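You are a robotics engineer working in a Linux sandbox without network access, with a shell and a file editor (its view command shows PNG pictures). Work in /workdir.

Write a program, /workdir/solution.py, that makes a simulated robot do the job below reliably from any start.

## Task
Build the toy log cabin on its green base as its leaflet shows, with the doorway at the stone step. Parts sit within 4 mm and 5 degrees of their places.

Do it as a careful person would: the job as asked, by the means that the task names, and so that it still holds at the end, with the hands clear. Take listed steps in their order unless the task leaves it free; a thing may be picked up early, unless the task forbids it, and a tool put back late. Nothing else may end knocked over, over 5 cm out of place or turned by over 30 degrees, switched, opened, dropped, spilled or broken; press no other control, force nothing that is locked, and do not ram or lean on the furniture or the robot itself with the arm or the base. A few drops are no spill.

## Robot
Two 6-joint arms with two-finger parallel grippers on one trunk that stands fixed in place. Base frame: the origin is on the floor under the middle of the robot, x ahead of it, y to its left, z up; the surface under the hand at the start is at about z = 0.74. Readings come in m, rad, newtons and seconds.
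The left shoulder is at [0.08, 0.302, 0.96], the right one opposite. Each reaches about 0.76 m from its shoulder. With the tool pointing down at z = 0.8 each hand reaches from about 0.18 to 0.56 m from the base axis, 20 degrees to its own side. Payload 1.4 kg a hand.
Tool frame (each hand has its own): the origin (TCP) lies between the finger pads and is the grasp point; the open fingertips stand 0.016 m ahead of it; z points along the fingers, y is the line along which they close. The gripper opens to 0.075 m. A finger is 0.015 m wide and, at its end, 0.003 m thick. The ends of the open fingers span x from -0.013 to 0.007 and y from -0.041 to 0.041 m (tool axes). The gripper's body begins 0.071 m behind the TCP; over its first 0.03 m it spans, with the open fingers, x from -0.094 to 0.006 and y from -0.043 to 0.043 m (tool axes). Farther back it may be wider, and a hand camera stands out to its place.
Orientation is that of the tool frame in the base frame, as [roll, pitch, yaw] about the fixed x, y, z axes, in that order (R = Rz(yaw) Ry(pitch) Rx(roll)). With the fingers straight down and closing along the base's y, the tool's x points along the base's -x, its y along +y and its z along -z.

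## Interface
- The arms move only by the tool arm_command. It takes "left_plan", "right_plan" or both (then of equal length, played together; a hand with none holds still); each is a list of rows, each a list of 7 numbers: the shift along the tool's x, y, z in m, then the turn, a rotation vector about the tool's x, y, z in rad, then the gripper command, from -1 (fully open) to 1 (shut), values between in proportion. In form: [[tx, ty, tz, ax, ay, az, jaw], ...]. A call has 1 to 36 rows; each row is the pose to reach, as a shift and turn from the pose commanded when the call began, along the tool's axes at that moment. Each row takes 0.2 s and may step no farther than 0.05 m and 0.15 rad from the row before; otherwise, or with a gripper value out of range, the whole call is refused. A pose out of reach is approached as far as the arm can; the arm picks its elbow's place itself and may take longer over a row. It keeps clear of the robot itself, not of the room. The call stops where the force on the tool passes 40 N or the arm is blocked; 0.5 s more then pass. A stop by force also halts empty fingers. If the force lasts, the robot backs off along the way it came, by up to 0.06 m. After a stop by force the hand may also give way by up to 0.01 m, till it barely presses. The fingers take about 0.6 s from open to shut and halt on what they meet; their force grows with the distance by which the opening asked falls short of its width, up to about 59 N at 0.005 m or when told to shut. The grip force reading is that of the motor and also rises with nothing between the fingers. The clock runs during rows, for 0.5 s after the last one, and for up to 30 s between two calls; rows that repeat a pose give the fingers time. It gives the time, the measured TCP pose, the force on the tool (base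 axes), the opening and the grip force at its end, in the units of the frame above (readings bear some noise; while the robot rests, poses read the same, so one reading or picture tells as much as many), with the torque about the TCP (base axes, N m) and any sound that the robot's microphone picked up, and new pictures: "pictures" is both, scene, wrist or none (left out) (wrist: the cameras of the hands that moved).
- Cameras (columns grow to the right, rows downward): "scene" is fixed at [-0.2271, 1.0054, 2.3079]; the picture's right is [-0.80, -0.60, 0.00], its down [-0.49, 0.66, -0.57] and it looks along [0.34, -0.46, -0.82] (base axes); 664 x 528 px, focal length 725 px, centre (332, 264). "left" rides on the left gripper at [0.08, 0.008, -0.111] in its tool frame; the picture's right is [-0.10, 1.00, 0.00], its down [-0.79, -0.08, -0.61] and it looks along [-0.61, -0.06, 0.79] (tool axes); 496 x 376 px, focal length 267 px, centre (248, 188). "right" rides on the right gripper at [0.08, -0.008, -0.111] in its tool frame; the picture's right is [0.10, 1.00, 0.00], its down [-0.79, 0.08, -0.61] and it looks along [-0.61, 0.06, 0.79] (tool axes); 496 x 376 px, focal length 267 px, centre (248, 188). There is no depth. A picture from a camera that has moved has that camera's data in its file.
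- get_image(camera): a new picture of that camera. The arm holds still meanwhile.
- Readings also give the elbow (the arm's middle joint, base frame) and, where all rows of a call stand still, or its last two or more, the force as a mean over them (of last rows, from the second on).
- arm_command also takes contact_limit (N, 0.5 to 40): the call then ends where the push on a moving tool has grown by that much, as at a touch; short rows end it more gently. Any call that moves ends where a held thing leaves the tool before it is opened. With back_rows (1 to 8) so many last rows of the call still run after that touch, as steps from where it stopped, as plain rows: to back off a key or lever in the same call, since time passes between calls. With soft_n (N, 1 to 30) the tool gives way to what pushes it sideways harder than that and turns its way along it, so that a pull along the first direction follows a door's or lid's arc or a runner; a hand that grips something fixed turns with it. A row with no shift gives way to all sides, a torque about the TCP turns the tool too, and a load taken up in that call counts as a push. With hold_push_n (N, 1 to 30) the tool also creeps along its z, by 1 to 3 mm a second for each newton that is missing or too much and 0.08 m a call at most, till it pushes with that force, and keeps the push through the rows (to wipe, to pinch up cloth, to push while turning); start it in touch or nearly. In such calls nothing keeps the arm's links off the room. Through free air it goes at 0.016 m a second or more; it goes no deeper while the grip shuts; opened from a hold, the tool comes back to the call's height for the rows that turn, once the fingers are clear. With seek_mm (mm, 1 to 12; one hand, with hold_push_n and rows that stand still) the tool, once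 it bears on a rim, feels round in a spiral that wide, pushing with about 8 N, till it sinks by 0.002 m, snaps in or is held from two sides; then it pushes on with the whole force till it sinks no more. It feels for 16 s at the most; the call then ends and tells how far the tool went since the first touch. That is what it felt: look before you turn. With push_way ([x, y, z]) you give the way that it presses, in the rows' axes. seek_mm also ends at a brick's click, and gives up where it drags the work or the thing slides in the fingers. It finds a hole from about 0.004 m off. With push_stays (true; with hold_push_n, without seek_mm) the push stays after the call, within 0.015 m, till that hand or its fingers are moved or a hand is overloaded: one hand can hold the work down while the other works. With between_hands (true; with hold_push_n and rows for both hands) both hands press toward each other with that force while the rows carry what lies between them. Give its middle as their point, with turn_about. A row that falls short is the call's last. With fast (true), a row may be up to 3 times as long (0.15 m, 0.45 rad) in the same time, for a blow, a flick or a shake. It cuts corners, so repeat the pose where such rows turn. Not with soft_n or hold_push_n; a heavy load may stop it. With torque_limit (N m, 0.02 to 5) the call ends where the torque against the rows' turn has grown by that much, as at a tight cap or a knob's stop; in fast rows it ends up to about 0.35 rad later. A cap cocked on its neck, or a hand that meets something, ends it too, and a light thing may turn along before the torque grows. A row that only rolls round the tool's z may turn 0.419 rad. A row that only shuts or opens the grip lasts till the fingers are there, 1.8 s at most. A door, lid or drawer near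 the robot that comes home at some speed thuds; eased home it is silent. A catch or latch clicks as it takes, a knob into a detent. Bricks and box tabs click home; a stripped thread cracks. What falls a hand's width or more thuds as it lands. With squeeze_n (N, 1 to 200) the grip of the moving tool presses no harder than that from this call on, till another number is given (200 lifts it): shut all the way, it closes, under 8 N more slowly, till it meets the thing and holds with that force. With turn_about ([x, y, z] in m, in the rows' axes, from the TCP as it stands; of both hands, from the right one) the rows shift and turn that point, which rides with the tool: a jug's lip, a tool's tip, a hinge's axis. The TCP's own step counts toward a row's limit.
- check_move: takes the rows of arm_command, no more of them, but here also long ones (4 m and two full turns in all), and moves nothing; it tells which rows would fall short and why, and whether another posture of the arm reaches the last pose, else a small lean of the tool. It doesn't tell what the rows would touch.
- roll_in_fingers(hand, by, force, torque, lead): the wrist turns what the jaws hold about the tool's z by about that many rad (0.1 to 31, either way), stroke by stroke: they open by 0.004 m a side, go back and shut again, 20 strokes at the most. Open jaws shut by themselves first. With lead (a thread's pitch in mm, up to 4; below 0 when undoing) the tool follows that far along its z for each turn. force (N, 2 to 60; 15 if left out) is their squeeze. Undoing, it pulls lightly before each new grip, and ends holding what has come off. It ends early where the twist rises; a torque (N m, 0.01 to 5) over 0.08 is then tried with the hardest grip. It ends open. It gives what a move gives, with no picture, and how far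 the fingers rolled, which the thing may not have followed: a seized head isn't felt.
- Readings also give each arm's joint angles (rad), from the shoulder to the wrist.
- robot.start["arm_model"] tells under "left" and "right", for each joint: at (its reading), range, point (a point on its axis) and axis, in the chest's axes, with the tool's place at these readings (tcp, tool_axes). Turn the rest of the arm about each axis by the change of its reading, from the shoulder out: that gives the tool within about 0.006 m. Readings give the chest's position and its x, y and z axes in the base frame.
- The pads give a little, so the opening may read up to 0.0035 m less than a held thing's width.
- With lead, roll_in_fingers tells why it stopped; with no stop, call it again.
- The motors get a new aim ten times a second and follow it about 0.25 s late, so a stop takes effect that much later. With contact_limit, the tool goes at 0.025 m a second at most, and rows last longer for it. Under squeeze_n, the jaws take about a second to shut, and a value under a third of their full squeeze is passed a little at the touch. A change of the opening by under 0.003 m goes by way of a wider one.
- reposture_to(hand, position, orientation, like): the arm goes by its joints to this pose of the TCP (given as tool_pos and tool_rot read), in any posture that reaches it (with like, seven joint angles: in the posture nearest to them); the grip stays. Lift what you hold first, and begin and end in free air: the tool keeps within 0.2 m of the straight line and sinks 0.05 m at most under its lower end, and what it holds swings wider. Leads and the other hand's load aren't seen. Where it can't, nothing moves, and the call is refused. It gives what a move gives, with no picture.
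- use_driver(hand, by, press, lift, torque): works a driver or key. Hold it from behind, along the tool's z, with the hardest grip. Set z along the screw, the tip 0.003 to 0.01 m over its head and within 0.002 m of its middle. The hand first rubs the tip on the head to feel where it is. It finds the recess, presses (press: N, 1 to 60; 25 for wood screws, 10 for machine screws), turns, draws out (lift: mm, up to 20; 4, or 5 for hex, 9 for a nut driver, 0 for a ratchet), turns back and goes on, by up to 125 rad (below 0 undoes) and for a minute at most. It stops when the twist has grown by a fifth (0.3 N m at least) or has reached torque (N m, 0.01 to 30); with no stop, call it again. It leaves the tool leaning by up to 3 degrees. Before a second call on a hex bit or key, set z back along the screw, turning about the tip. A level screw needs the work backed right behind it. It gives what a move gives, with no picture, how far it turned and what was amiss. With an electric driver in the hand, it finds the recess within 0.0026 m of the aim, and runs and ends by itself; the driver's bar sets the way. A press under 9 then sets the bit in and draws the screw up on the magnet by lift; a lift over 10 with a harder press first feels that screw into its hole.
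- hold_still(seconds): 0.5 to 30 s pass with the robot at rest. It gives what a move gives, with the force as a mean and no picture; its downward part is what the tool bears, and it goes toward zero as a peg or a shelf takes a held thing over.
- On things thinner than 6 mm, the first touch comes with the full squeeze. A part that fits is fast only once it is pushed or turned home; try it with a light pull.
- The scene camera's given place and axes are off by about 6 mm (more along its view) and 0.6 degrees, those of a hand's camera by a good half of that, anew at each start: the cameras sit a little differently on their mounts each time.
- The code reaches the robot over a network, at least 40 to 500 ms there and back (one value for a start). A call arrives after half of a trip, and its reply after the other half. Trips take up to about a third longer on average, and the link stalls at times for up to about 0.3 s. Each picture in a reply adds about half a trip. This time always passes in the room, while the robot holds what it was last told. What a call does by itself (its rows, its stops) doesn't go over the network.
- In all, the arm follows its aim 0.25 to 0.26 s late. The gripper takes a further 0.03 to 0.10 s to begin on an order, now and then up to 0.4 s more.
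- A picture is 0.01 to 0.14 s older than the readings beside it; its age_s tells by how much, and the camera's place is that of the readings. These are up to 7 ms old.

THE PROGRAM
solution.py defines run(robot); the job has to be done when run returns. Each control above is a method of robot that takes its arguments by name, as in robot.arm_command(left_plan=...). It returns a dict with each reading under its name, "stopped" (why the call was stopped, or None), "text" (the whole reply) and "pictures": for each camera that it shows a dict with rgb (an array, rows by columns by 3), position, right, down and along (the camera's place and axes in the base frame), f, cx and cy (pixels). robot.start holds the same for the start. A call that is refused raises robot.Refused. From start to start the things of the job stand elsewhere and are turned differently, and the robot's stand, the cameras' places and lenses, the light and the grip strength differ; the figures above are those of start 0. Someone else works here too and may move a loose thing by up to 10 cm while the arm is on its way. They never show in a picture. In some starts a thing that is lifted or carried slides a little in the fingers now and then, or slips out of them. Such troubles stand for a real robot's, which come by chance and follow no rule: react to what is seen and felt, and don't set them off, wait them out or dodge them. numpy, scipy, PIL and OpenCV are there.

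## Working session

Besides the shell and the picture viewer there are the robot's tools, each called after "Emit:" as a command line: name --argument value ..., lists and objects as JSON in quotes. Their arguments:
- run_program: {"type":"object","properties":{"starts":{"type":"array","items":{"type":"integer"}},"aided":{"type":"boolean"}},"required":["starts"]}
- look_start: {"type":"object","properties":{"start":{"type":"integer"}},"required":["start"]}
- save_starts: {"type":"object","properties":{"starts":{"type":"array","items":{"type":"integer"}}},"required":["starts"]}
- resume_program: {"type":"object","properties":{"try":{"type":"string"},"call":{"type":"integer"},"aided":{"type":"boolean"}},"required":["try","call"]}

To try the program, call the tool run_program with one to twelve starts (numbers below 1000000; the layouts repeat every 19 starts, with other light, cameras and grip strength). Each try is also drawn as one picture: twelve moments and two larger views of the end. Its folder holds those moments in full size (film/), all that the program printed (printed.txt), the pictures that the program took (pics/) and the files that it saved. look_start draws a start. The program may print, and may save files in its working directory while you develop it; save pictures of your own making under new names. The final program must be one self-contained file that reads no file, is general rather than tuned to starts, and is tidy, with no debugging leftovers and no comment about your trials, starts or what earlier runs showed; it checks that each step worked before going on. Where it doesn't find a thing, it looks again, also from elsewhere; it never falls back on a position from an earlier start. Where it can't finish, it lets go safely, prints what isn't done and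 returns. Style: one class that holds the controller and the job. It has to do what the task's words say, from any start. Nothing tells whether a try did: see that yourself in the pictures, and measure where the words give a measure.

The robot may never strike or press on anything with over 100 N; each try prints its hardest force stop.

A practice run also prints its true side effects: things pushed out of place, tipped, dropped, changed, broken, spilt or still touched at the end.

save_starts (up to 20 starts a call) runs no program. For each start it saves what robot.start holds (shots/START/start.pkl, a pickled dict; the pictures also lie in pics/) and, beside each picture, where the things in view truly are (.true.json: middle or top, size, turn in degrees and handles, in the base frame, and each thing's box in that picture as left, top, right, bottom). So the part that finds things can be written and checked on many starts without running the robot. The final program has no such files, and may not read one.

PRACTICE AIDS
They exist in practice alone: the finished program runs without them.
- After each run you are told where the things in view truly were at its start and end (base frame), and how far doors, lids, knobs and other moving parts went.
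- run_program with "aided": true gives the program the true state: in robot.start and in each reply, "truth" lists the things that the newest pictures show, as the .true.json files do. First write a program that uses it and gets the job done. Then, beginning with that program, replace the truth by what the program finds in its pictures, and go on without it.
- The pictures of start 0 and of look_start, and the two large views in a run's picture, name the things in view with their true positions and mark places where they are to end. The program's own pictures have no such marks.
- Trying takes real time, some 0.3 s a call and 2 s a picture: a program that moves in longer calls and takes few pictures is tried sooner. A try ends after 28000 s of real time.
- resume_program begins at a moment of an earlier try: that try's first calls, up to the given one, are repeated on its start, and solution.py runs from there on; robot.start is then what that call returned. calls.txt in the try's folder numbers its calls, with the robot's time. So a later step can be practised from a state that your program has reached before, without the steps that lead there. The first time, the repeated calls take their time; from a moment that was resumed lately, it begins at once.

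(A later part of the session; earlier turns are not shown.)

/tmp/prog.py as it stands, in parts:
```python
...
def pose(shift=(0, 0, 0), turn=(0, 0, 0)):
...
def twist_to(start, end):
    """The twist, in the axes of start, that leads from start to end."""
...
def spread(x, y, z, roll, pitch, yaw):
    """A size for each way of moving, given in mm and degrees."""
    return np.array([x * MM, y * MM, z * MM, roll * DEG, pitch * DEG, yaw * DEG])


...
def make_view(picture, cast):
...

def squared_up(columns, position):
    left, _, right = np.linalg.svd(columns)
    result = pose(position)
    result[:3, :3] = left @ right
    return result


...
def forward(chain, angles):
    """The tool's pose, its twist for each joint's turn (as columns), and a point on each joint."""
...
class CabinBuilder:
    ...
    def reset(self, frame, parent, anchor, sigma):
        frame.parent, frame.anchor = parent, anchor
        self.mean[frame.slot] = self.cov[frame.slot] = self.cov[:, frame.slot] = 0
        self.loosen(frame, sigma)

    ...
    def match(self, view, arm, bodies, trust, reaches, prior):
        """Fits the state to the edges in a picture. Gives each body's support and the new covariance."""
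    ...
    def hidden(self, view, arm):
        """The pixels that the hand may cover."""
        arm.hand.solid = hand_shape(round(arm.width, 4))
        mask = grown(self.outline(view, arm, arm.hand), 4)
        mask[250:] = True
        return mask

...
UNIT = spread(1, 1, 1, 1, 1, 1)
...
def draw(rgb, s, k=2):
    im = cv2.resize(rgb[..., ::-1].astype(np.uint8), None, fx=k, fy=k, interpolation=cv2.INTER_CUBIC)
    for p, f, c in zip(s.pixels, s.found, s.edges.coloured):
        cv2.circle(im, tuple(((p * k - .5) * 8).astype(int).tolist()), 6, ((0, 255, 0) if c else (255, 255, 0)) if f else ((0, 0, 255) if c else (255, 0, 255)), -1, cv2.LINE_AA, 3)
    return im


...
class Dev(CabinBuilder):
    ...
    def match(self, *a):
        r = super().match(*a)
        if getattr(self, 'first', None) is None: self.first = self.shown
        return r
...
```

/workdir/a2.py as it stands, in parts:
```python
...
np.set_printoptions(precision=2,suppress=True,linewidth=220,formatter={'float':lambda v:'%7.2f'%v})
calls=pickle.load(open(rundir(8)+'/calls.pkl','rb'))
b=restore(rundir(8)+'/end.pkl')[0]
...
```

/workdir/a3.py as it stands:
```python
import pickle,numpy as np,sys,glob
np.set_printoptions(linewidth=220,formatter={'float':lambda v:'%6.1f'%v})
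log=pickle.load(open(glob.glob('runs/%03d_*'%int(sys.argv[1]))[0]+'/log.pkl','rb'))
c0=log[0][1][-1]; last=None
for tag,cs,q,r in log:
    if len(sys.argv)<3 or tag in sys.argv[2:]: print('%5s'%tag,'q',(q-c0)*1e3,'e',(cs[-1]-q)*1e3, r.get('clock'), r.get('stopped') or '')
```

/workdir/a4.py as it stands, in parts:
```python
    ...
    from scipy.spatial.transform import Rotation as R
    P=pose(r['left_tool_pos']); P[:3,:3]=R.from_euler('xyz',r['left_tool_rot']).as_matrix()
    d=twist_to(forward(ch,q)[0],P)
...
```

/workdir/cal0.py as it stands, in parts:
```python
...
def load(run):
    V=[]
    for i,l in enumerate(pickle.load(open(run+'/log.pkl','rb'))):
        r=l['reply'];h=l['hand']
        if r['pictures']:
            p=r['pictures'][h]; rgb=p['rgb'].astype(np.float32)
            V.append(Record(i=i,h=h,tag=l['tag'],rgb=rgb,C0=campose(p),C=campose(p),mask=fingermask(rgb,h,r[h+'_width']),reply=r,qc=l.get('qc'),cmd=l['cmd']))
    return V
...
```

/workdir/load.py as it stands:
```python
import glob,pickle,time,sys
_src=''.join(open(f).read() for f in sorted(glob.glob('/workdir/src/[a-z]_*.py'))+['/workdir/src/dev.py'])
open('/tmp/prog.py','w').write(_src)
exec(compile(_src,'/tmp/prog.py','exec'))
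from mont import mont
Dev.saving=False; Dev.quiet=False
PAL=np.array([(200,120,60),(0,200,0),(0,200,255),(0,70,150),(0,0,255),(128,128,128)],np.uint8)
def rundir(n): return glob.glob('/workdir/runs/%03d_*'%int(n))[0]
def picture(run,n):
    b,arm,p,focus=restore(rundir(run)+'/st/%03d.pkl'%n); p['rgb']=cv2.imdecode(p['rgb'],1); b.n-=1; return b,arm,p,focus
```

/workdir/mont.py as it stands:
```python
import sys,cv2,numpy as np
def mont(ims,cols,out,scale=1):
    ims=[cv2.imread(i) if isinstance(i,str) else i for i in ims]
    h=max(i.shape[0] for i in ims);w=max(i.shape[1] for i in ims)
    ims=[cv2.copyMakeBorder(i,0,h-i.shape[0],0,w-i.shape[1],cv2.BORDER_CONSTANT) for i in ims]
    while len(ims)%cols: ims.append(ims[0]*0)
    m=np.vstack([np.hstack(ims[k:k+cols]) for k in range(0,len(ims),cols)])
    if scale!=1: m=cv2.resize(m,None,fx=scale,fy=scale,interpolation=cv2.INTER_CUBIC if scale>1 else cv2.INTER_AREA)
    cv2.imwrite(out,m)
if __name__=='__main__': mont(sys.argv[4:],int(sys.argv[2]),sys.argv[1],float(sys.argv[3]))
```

```bash
cd /workdir && python3 a3.py 11 to step hold rest j6 j4 j2 | cut -c1-120; python3 - <<'E'
import pickle,numpy as np,glob
np.set_printoptions(linewidth=220,formatter={'float':lambda v:'%6.1f'%v})
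log=pickle.load(open('runs/011_start5/log.pkl','rb'))
for a,b in zip(log,log[1:]):
    if 'want' in b[3]: print(b[3]['want']*1e3,'miss',(b[2]-a[2]-b[3]['want'])*1e3)
E
```

```text
   to q [  -7.9  -21.0   12.1   26.1   12.5   17.9] e [   7.9   21.0  -12.1  -26.1  -12.5  -17.9] 5.4 
 step q [  -7.9  -19.0   15.1   15.1   10.5   12.9] e [   7.9   19.0   14.9  -15.1  -10.5  -12.9] 6.3 
 hold q [  -7.9  -17.0   15.1   15.1   10.5   12.9] e [   7.9   17.0   14.9  -15.1  -10.5  -12.9] 8.0 
 hold q [  -7.9  -17.0   17.1   15.1   10.5   10.9] e [   7.9   17.0   12.9  -15.1  -10.5  -10.9] 9.6 
 rest q [  -7.9  -17.0   17.1   15.1   10.5   10.9] e [   7.9   17.0   12.9  -15.1  -10.5  -10.9] 10.5 
 rest q [  -7.9  -17.0   17.1   15.1   10.5   10.9] e [   7.9   17.0   12.9  -15.1  -10.5  -10.9] 11.3 
   j6 q [  -7.9  -17.0   17.1   15.1   10.5   10.9] e [   7.9   17.0   12.9  -15.1  -10.5  -10.4] 12.2 
   j6 q [  -5.9  -17.0   17.1   15.1   10.5   10.9] e [   5.9   17.0   12.9  -15.1  -10.5  -11.4] 13.1 
   j6 q [  -5.9  -17.0   17.1   15.1   10.5   10.9] e [   5.9   17.0   12.9  -15.1  -10.5  -10.4] 13.9 
   j6 q [  -5.9  -17.0   17.1   15.1   10.5   10.9] e [   5.9   17.0   12.9  -15.1  -10.5  -11.4] 14.8 
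   j4 q [  -5.9  -17.0   20.1   15.1   10.5   10.9] e [   5.9   17.0    9.9   -5.1  -10.5  -10.9] 15.7 
   j4 q [  -5.9  -17.0   20.1   10.1   10.5   12.9] e [   5.9   17.0    9.9  -20.1  -10.5  -12.9] 16.5 
   j4 q [  -5.9  -17.0   20.1   12.1   10.5   10.9] e [   5.9   17.0    9.9   -2.1  -10.5  -10.9] 17.4 
   j4 q [  -5.9  -17.0   27.1    1.1   10.5   12.9] e [   5.9   17.0    2.9  -11.1  -10.5  -12.9] 18.4 
   j2 q [  -3.9   -2.0   31.1    0.1   10.5   10.9] e [   3.9   27.0   -1.1   -0.1  -10.5  -10.9] 19.5 
   j2 q [  -5.9    0.0   27.1    3.1   10.5   10.9] e [   5.9  -25.0    2.9   -3.1  -10.5  -10.9] 20.4 
   j2 q [  -3.9    2.0   29.1    1.1   10.5   10.9] e [   3.9   23.0    0.9   -1.1  -10.5  -10.9] 21.3 
   j2 q [  -2.9    0.0   27.1    3.1   10.5   12.9] e [   2.9  -25.0    2.9   -3.1  -10.5  -12.9] 22.1 
 step q [  -2.9   -2.0  -19.9    0.1   10.5   10.9] e [   2.9    2.0  -10.1   -0.1  -10.5  -10.9] 23.1 
 hold q [  -2.9   -2.0  -20.9    0.1   10.5   10.9] e [   2.9    2.0   -9.1   -0.1  -10.5  -10.9] 24.7 
 hold q [  -2.9   -2.0  -20.9    0.1   10.5   10.9] e [   2.9    2.0   -9.1   -0.1  -10.5  -10.9] 26.3 
 rest q [  -0.9   -2.0  -22.9    0.1   10.5   10.9] e [   0.9    2.0   -7.1   -0.1  -10.5  -10.9] 27.2 
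 rest q [  -0.9   -2.0  -22.9    0.1   10.5   10.9] e [   0.9    2.0   -7.1   -0.1  -10.5  -10.9] 28.1 
   j6 q [  -2.9   -2.0  -22.9    0.1   10.5   10.9] e [   2.9    2.0   -7.1   -0.1  -10.5  -10.4] 28.9 
   j6 q [  -2.9   -2.0  -22.9    1.1   10.5   10.9] e [   2.9    2.0   -7.1   -1.1  -10.5  -11.4] 29.8 
   j6 q [  -2.9   -2.0  -22.9    1.1   10.5   10.9] e [   2.9    2.0   -7.1   -1.1  -10.5  -10.4] 30.6 
   j6 q [  -2.9   -2.0  -24.9    1.1   10.5   10.9] e [   2.9    2.0   -5.1   -1.1  -10.5  -11.4] 31.6 
   j4 q [  -0.9   -2.0  -24.9    1.1   10.5   10.9] e [   0.9    2.0   -5.1    8.9  -10.5  -10.9] 32.5 
   j4 q [  -2.9   -2.0  -24.9    1.1   10.5   10.9] e [   2.9    2.0   -5.1  -11.1  -10.5  -10.9] 33.3 
   j4 q [  -2.9   -2.0  -24.9    1.1   10.5   10.9] e [   2.9    2.0   -5.1    8.9  -10.5  -10.9] 34.2 
   j4 q [  -2.9   -2.0  -24.9    0.1    9.5   10.9] e [   2.9    2.0   -5.1  -10.1   -9.5  -10.9] 35.0 
   j2 q [  -2.9   -2.0  -20.9    0.1    9.5   10.9] e [   2.9   27.0   -9.1   -0.1   -9.5  -10.9] 35.9 
   j2 q [  -0.9   -2.0  -26.9    3.1   10.5   10.9] e [   0.9  -23.0   -3.1   -3.1  -10.5  -10.9] 36.7 
   j2 q [  -0.9    2.0  -22.9    0.1    9.5   10.9] e [   0.9   23.0   -7.1   -0.1   -9.5  -10.9] 37.6 
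   j2 q [  -0.9    0.0  -26.9    1.1    9.5   10.9] e [   0.9  -25.0   -3.1   -1.1   -9.5  -10.9] 38.5 
 step q [  -0.9    4.0   31.1    3.1    9.5    9.9] e [   0.9   -4.0   -1.1   -3.1   -9.5   -9.9] 39.3 
 hold q [  -0.9    4.0   31.1    3.1    9.5    9.9] e [   0.9   -4.0   -1.1   -3.1   -9.5   -9.9] 41.0 
 hold q [  -0.9    4.0   31.1    3.1    9.5    9.9] e [   0.9   -4.0   -1.1   -3.1   -9.5   -9.9] 42.7 
 rest q [  -0.9    4.0   31.1    3.1    9.5    9.9] e [   0.9   -4.0   -1.1   -3.1   -9.5   -9.9] 43.6 
 rest q [  -0.9    4.0   31.1    3.1    9.5    9.9] e [   0.9   -4.0   -1.1   -3.1   -9.5   -9.9] 44.4 
   j6 q [  -0.9    4.0   31.1    3.1    9.5    9.9] e [   0.9   -4.0   -1.1   -3.1   -9.5   -9.4] 45.3 
   j6 q [  -0.9    4.0   31.1    3.1    9.5    9.9] e [   0.9   -4.0   -1.1   -3.1   -9.5  -10.4] 46.1 
   j6 q [  -0.9    4.0   31.1    3.1    9.5    9.9] e [   0.9   -4.0   -1.1   -3.1   -9.5   -9.4] 47.0 
   j6 q [  -0.9    4.0   31.1    3.1    9.5    9.9] e [   0.9   -4.0   -1.1   -3.1   -9.5  -10.4] 47.9 
   j4 q [  -0.9    4.0   29.1    5.1    9.5    9.9] e [   0.9   -4.0    0.9    4.9   -9.5   -9.9] 48.7 
   j4 q [  -0.9    4.0   29.1    3.1    9.5    9.9] e [   0.9   -4.0    0.9  -13.1   -9.5   -9.9] 49.6 
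   j4 q [  -0.9    4.0   29.1    5.1    9.5    9.9] e [   0.9   -4.0    0.9    4.9   -9.5   -9.9] 50.5 
   j4 q [  -2.9    4.0   31.1    3.1    7.5    9.9] e [   2.9   -4.0   -1.1  -13.1   -7.5   -9.9] 51.3 
   j2 q [  -0.9    5.0   45.1    0.1    9.5    9.9] e [   0.9   20.0  -15.1   -0.1   -9.5   -9.9] 52.4 
   j2 q [  -2.9    4.0   41.1    3.1    9.5    9.9] e [   2.9  -29.0  -11.1   -3.1   -9.5   -9.9] 53.3 
   j2 q [  -2.9    5.0   43.1    0.1    9.5    9.9] e [   2.9   20.0  -13.1   -0.1   -9.5   -9.9] 54.1 
   j2 q [  -2.9    2.0   41.1    3.1    9.5    7.9] e [   2.9  -27.0  -11.1   -3.1   -9.5   -7.9] 55.0 
[   4.4    0.0    0.0    3.1   10.3   11.2] miss [  -0.4    2.0    0.0   -1.1   -3.3   -2.2]
[   5.7   -0.0   -0.0   10.7   -3.3    9.6] miss [  -0.7    0.0    0.0   -3.7   -2.7    2.4]
[  -2.8    0.0    0.0   -4.1   -9.0    8.8] miss [  -4.2    0.0    2.0   -6.9   -1.0   -3.8]
[   0.0   15.0    0.0    0.0    0.0    0.0] miss [   2.0   -9.0    4.0   -1.0    0.0    0.0]
[   3.7    0.0    0.0   -6.2    8.1   -5.9] miss [   1.3    7.0   -6.0    2.2   -1.1    0.9]
[  -5.5   -0.0    0.0    3.8  -10.5  -10.1] miss [  -1.5   -1.0    4.0    3.2   -1.5    1.1]
[   3.0   -0.0    0.0  -10.2    5.1   -3.5] miss [   2.0    1.0   -2.0   10.2   -2.1   -1.5]
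[  -0.0  -15.0   -0.0   -0.0   -0.0   -0.0] miss [  -1.0    8.0   -2.0    0.0   -2.0    2.0]
[   3.5    0.0   -0.0   -6.8    8.6   12.0] miss [   1.5   -1.0    2.0   -0.2    0.4    0.0]
[   3.7    0.0   -0.0   -6.7   -9.6    9.4] miss [   3.3    0.0    0.0   -0.3    2.6    2.6]
[  -5.7   -0.0    0.0   10.8  -11.8   11.6] miss [  -1.3    0.0    0.0    0.2    1.8    0.4]
[   0.0   15.0    0.0    0.0    0.0    0.0] miss [   2.0    7.0    4.0    1.0    0.0    0.0]
[  -1.7    0.0   -0.0    3.3    9.5    3.1] miss [  -0.3    2.0   -4.0    3.7   -2.5   -1.1]
[  -1.8    0.0    0.0   -6.1   -6.9  -11.7] miss [   1.8    0.0    2.0    3.1    4.9    2.7]
[   5.5    0.0   -0.0    5.6   -8.3   -8.0] miss [   1.5    0.0   -2.0    2.4   -3.7   -1.0]
[  -0.0  -15.0   -0.0   -0.0   -0.0   -0.0] miss [  -4.0   13.0   -2.0    6.0    2.0   -1.0]
[  -3.3   -0.0   -0.0  -10.4   -6.7  -10.5] miss [   0.3    0.0    2.0    3.4    2.7    1.5]
[  -4.4   -0.0   -0.0  -11.5   -4.1  -10.8] miss [  -0.6    2.0    0.0    0.5   -2.9    1.8]
[   3.7    0.0   -0.0    5.8    5.4  -10.8] miss [   3.3    0.0   -2.0    8.2   -1.4    0.8]
[   0.0   15.0    0.0    0.0    0.0    0.0] miss [  -2.0   -1.0    2.0   -2.0   -2.0   -2.0]
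[   5.4   -0.0    0.0    9.0    9.4    4.5] miss [  -0.4    2.0   -2.0    2.0   -2.4    0.5]
[  -4.1    0.0   -0.0   -7.7    3.8   11.8] miss [  -2.9   -2.0    0.0   -3.3    1.2   -0.8]
[   5.9    0.0    0.0    4.7    9.1    4.8] miss [   1.1    2.0   -1.0   -0.7   -0.1    0.2]
[  -0.0  -15.0   -0.0   -0.0   -0.0   -0.0] miss [  -2.0    8.0   -2.0    0.0    0.0    0.0]
[   5.4   -0.0   -0.0   -9.9  -11.2    4.1] miss [   0.6   -2.0    2.0   -6.1    2.2   -2.1]
[  -4.4   -0.0    0.0    9.1    5.9    9.4] miss [  -2.6    0.0    1.0   -4.1   -0.9   -2.4]
[   1.9   -0.0   -0.0   10.3   -7.4   11.9] miss [   5.1    0.0    0.0    7.7   -0.6    0.1]
[   0.0   15.0    0.0    0.0    0.0    0.0] miss [  -2.0   -8.0    2.0   -4.0    0.0    2.0]
[   6.0    0.0   -0.0    6.8   10.9    3.8] miss [  -4.0    0.0   -2.0    4.2   -2.9   -0.8]
[   3.0   -0.0    0.0   -6.3   -6.8   -7.9] miss [  -2.0   -2.0    0.0    1.3   -1.2   -1.1]
[  -4.8    0.0   -0.0   -9.3  -10.4   11.8] miss [  -2.2    0.0    0.0    2.3    1.4   -4.8]
[  -0.0  -15.0   -0.0   -0.0   -0.0   -0.0] miss [   2.0   12.0   -3.0    3.0    0.0    2.0]
[   4.1   -0.0   -0.0    3.7    7.3   -6.9] miss [   0.9  -11.0    2.0   -1.7   -2.3    3.9]
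[  -5.7    0.0    0.0   11.1   -8.2    3.4] miss [  -1.3   -1.0    1.0    5.9   -0.8   -0.4]
[   3.9    0.0    0.0   -6.2    4.5    6.5] miss [   3.1    1.0   -1.0   -1.8   -2.5   -1.5]
[   0.0   15.0    0.0    0.0    0.0    0.0] miss [  -1.0   -8.0    1.0   -2.0   -2.0    0.0]
```

```bash
cd /workdir && cat > a5.py <<'E'
from load import *
import re
from scipy.spatial.transform import Rotation as R
np.set_printoptions(linewidth=220,formatter={'float':lambda v:'%6.2f'%v})
calls={c[0]:c[3] for c in pickle.load(open(rundir(8)+'/calls.pkl','rb'))}
rows=[]
for line in open(rundir(8)+'/log.txt'):
    m=re.match(r'c(\d+) p(\d+) seen left \S+ \[(.*?)\]',line)
    if m and 39<=int(m[2])<=137:
        c,n=int(m[1]),int(m[2]); r=calls[c]
        b,arm,p,f=picture(8,n)
        P=pose(r['left_tool_pos']); P[:3,:3]=R.from_euler('xyz',r['left_tool_rot']).as_matrix()
        T=forward(arm.chain,arm.angles)[0]
        C=pose(p['position']); C[:3,:3]=np.transpose([p['right'],p['down'],p['along']])
        if n<42: print(p['position'],repr(p['position']),p['right'],p.get('age_s'))
        rows.append((n,np.array(m[3].split(),float),twist_to(T,P)/UNIT,T,C,P,arm.angles))
M=inv(rows[0][5])@rows[0][4]
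d=np.array([r[2] for r in rows]); s=np.array([r[1] for r in rows]); dc=np.array([twist_to(r[3],r[4]@inv(M))/UNIT for r in rows]); q=np.array([r[6] for r in rows])
print('tool-FK',d.std(0),'cam-FK',dc.std(0),'cam-tool',(dc-d).std(0))
dq=np.diff(q,axis=0); small=abs(dq).max(1)<0.04
for name,x in (('tool',d),('cam',dc)):
    x=np.diff(x,axis=0)[small]; y=s[1:][small]
    print(name,[round(np.polyfit(x[:,i],y[:,i],1)[0],2) for i in range(6)],[round(np.corrcoef(x[:,i],y[:,i])[0,1],2) for i in range(6)],y.std(0))
A=np.c_[np.clip(dq[small]*1e3,-8,8),np.diff(d,axis=0)[small]]
K=np.linalg.lstsq(A,y,rcond=None)[0]; print(K.T,(A@K-y).std(0))
E
python3 a5.py
```

```text
[  0.43   0.13   0.89] array([  0.43,   0.13,   0.89]) [  1.00   0.04   0.06] 0.05
[  0.44   0.13   0.88] array([  0.44,   0.13,   0.88]) [  1.00   0.00   0.07] 0.034
[  0.44   0.13   0.88] array([  0.44,   0.13,   0.88]) [  1.00   0.00   0.06] 0.048
tool-FK [  0.32   0.30   0.29   0.06   0.05   0.06] cam-FK [  0.35   0.32   0.30   0.05   0.05   0.05] cam-tool [  0.15   0.14   0.18   0.04   0.03   0.04]
tool [np.float64(0.4), np.float64(0.6), np.float64(0.57), np.float64(0.63), np.float64(0.4), np.float64(0.14)] [np.float64(0.48), np.float64(0.42), np.float64(0.49), np.float64(0.46), np.float64(0.41), np.float64(0.29)] [  0.36   0.52   0.46   0.11   0.08   0.05]
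cam [np.float64(0.4), np.float64(0.6), np.float64(0.57), np.float64(0.96), np.float64(0.47), np.float64(0.21)] [np.float64(0.48), np.float64(0.43), np.float64(0.56), np.float64(0.58), np.float64(0.42), np.float64(0.33)] [  0.36   0.52   0.46   0.11   0.08   0.05]
[[  0.01   0.01  -0.02   0.00   0.01  -0.02   0.46  -0.06  -0.12   0.55   0.60   1.07]
 [  0.05   0.00  -0.00  -0.00   0.01   0.03  -0.42   0.36   0.19  -2.21   0.52  -0.21]
 [ -0.02  -0.00  -0.00   0.02   0.03  -0.02   0.01   0.10   0.31   1.40   0.60   0.86]
 [ -0.01  -0.00  -0.00   0.00  -0.00  -0.01   0.09  -0.07  -0.03   0.43  -0.08   0.10]
 [ -0.00   0.00  -0.00  -0.00   0.00  -0.00   0.11  -0.04  -0.04  -0.00   0.14   0.18]
 [ -0.00  -0.00   0.00  -0.00   0.00   0.00   0.01  -0.01  -0.00  -0.07  -0.08   0.08]] [  0.27   0.38   0.34   0.08   0.06   0.04]
```

```bash
cd /workdir && python3 -c "
from mont import mont
mont(['runs/008_start5/st/%03d.jpg'%i for i in range(1,36)],5,'v/s.png',0.33)"
```

```text
(no output)
```

View /workdir/v/s.png

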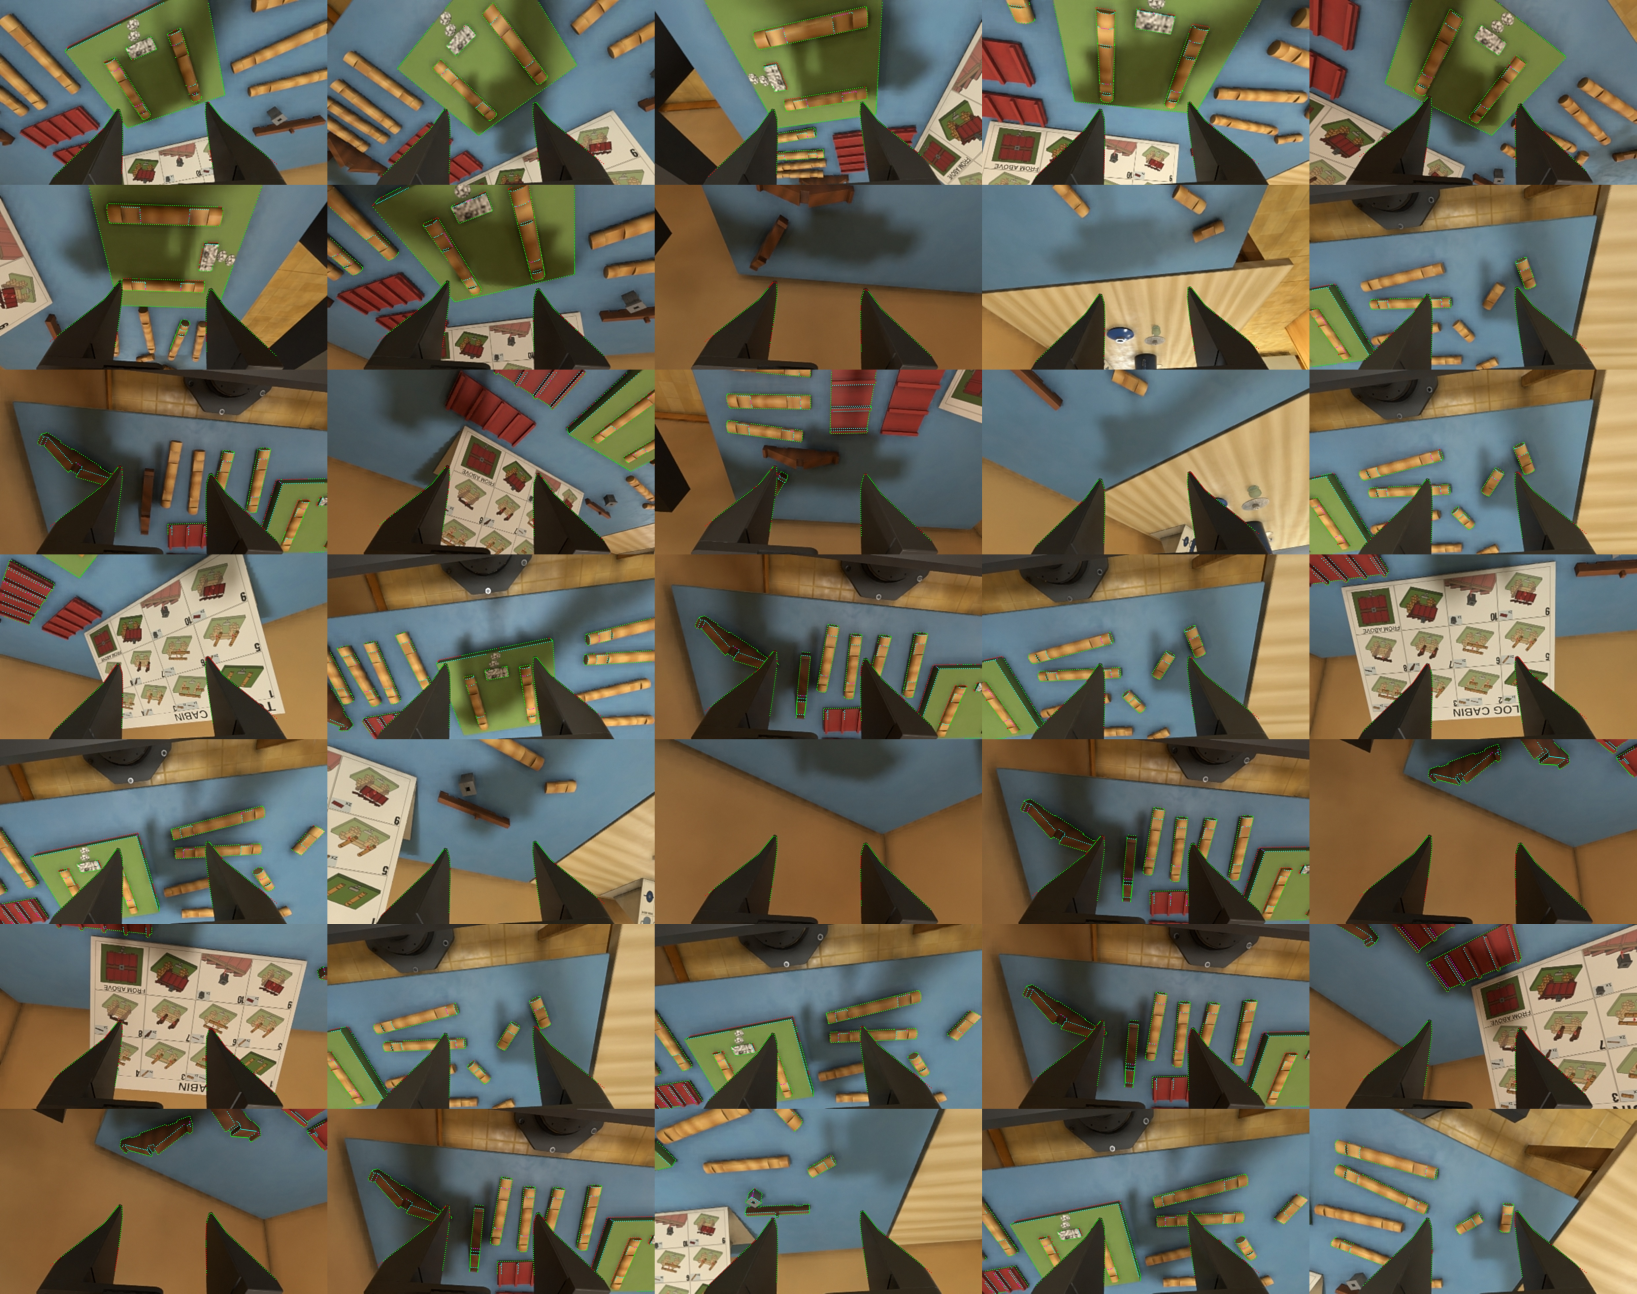

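```bash
cd /workdir && sed -n 943,985p runs/008_start5/log.txt | cut -c1-170; python3 -c "
from mont import mont
mont(['runs/008_start5/st/%03d.jpg'%i for i in (205,206,211,212)],2,'v/s.png',0.7)"
```

```text
c228 p204 plan medium log right 0.0 [0.324, -0.212] (-3, 0, 0, 0, 0) direct
c228 p204 travel 1 12
c229 p204 drive 17 [-1 -1  1  1 -1 -1] [  0.7 -17.    6.5  -0.5   2.   -0.2] 
c229 p204 travel 1 12
c230 p204 drive 12 [ 1  1  1 -1  0  1] [ 0.4 -2.3  9.1 -4.2  0.   3.5] 
c230 p205 fit han:0.65 bas:0.26 med:0.73 roo:0.95 sho:0.91/0.06 med:0.95 med:0.96 gab:0.86
c230 p205 new medium log 0.99 0.79 1
c230 p205 seen right 0.9s [ 1.9 -0.6 -0.6  0.1  0.1  0.1]
c230 p205 plan medium log right 0.0 [0.315, -0.314] (-3, 0, 0, 10, 0) direct
c230 p205 travel 1 12
c231 p205 drive 12 [ 0  1  1 -1  0  0] [-0.  -0.7  2.4  5.2  0.  -0. ] 
c231 p206 fit han:0.68 bas:0.88/0.14 roo:0.95 gab:0.92 med:0.88 med:0.87 gab:0.99 med:0.63
c231 p206 seen right 0.8s [ 1.4  0.3 -0.3  0.1  0.2  0. ]
c231 p206 steer [-2.3  2.8  4.2 -0.3 -0.5 -0.1]
c231 p206 steer [ 2.4  3.  32.6 -0.3 -0.5 -0.1]
c232 p206 drive 7 [ 0  1  0 -1 -1  0] [ 0.  -1.6 -0.  10.9  4.1  0. ] 
c232 p207 fit han:0.53 gab:0.93 med:0.76 med:0.64 gab:0.95 med:0.66
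c232 p207 seen right 0.6s [ 0.6  0.3 -0.2 -0.1  0.1 -0.1]
c232 p207 steer [-2.3  0.6  1.   0.4 -2.1 -0.1]
c233 p207 drive 3 [ 1  1  0 -1  0  0] [-0.6 -2.1 -0.  13.5 -0.  -0. ] 
c233 p208 fit han:0.44 gab:0.95 med:0.78 med:0.73 gab:0.92 med:0.7
c233 p208 seen right 0.6s [ 0.  -0.3 -0.  -0.   0.   0.1]
c233 p208 steer [-2.3  0.5  1.   0.4 -2.2 -0. ]
c234 p208 drive 3 [ 1  1  0 -1  0  0] [-2.1 -2.2 -0.  12.4 -0.  -0. ] 
c234 p209 fit han:0.4 gab:0.93 med:0.8 med:0.71 gab:0.95 med:0.71
c234 p209 seen right 0.7s [ 0.1 -0.  -0.  -0.   0.  -0. ]
c234 p209 steer [-2.3  0.5  1.   0.5 -2.2 -0. ]
c235 p209 drive 3 [ 1  1  0 -1  0  0] [-1.2 -2.3 -0.  12.8 -0.  -0. ] 
c235 p210 fit han:0.41 gab:0.93 med:0.82 med:0.7 gab:0.95 med:0.73
c235 p210 seen right 0.7s [ 0.  -0.2  0.   0.   0.  -0. ]
c235 p210 steer [-2.3  0.5  1.   0.5 -2.2  0.1]
c236 p210 drive 3 [ 1  1  0 -1  0  1] [-1.6 -2.2 -0.  12.8  0.  -7.1] 
c236 p211 fit han:0.41 gab:0.92 med:0.82 med:0.7 gab:0.9 med:0.72
c236 p211 seen right 0.7s [ 0.  -0.   0.  -0.   0.  -0.1]
c236 p211 steer [-2.3  0.5  1.   0.5 -2.2  0.1]
c236 p211 steer [-2.3  0.5  1.   0.5 -2.2  0.1]
c237 p211 gripped 19.6 of 21.0
c238 p211 drive 7 [ 1 -1 -1  1  1  1] [  2.9   9.2  -6.8 -25.6   0.   10.4] 
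c238 p212 fit han:0.5 bas:1.0/0.05 roo:0.88 gab:0.96 med:0.96 med:0.72 gab:0.99 med:0.64
c238 p212 seen right 0.8s [ 1.3  0.4 -0.3  0.   0.3  0.3] held [-0.6 -0.3 -0.1  0.1  0.1 -0.1]
c238 p212 travel 1 12
c239 p212 drive 19 [ 1  1  1 -1  0  1] [  6.1   0.6   1.3 -31.2   0.   -0.3] 
c239 p213 fit han:0.52 bas:0.53 med:0.93 lon:0.99/0.04 roo:0.96 sho:0.92/0.11 sho:0.98 med:0.91 roo:0.94 lon:0.92 lon:0.79
```

View /workdir/v/s.png

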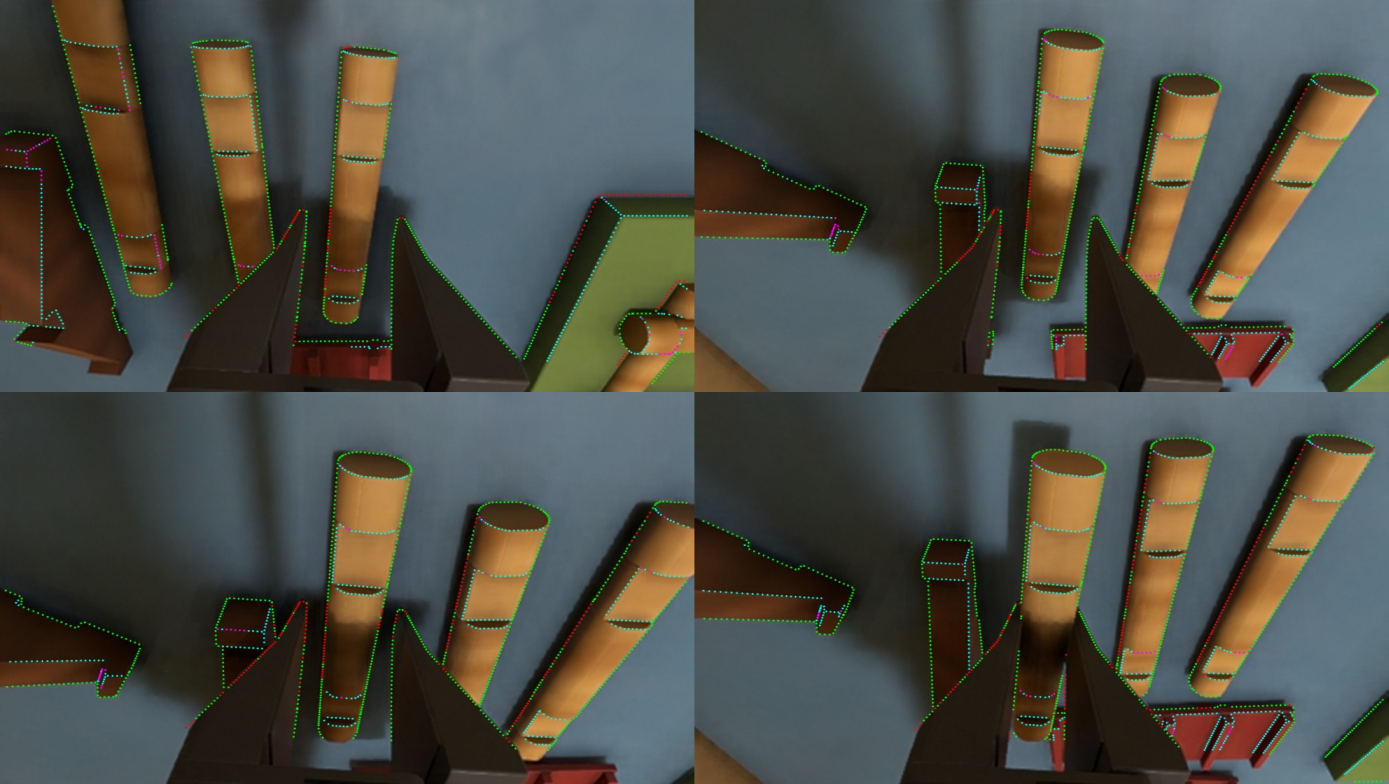

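```bash
cd /workdir && cat > a6.py <<'E'
from load import *
np.set_printoptions(linewidth=220,formatter={'float':lambda v:'%6.2f'%v})
ims=[]
for n in (1,11,18,205,211,36,37,143):
    b,arm,p,f=picture(8,n); Dev.quiet=True
    view=make_view(p,arm.cast); b.hidden(view,arm)
    cam0=b.mean[arm.camera.slot]/UNIT
    sd=np.sqrt(np.diag(b.cov[arm.camera.slot,arm.camera.slot]))/UNIT
    b.first=None; q,_=b.match(view,arm,[arm.hand],np.zeros(1),(3,),b.mean); s=b.shown
    b.reset(arm.camera,arm.hand,arm.camera.anchor,spread(2.5, 2.5, 4.5, 0.35, 0.35, 0.35))
    q2,_=b.match(view,arm,[arm.hand],np.ones(1),(24,16,10,6,3,2),b.mean)
    print(n,arm.name,arm.width,cam0,sd,q.round(2),'fresh',b.mean[arm.camera.slot]/UNIT,q2.round(2))
    ims.append(draw(p['rgb'],s,3)[400:800,350:1150])
mont(ims,2,'v/s.png',1)
E
python3 a6.py
```

```text
1 left 0.0748 [  1.22  -2.05  -5.17   0.12  -0.00  -0.08] [  0.84   0.61   0.79   0.27   0.29   0.18] [  0.71] fresh [  1.23  -1.67  -5.33   0.29  -0.05  -0.26] [  0.74]
11 right 0.0751 [ -1.80   1.92  -4.06   0.03  -0.05   0.02] [  0.73   0.31   0.37   0.15   0.26   0.13] [  0.77] fresh [ -1.54   1.66  -4.40  -0.26  -0.17  -0.10] [  0.76]
18 right 0.0751 [ -1.78   1.79  -4.26  -0.09  -0.06   0.03] [  0.69   0.27   0.30   0.14   0.24   0.12] [  0.75] fresh [ -1.62   1.68  -4.38  -0.23  -0.15  -0.10] [  0.73]
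205 right 0.0369 [ -1.67   1.62  -4.25  -0.17  -0.10   0.05] [  0.58   0.20   0.21   0.10   0.20   0.10] [  0.64] fresh [ -1.34   1.44  -1.94  -0.11  -0.12   0.13] [  0.64]
211 right 0.0368 [ -1.31   1.60  -4.43  -0.23  -0.23   0.08] [  0.33   0.18   0.19   0.09   0.12   0.06] [  0.33] fresh [ -1.19   1.32  -1.08  -0.22  -0.13   0.10] [  0.42]
36 left 0.037 [  1.43  -1.17  -5.30   0.55  -0.13  -0.18] [  0.51   0.20   0.18   0.10   0.18   0.09] [  0.74] fresh [  1.07  -2.20  -5.13   0.04   0.07   0.05] [  0.78]
37 left 0.0371 [  1.35  -1.19  -5.30   0.54  -0.09  -0.19] [  0.44   0.20   0.18   0.10   0.15   0.08] [  0.62] fresh [  1.16  -2.46  -4.23   0.06   0.05   0.02] [  0.67]
143 left 0.0694 [  0.34  -1.33  -5.39   0.46   0.26  -0.33] [  0.21   0.15   0.14   0.08   0.08   0.04] [  0.56] fresh [  0.94  -1.67  -6.18   0.10   0.05  -0.17] [  0.57]
```

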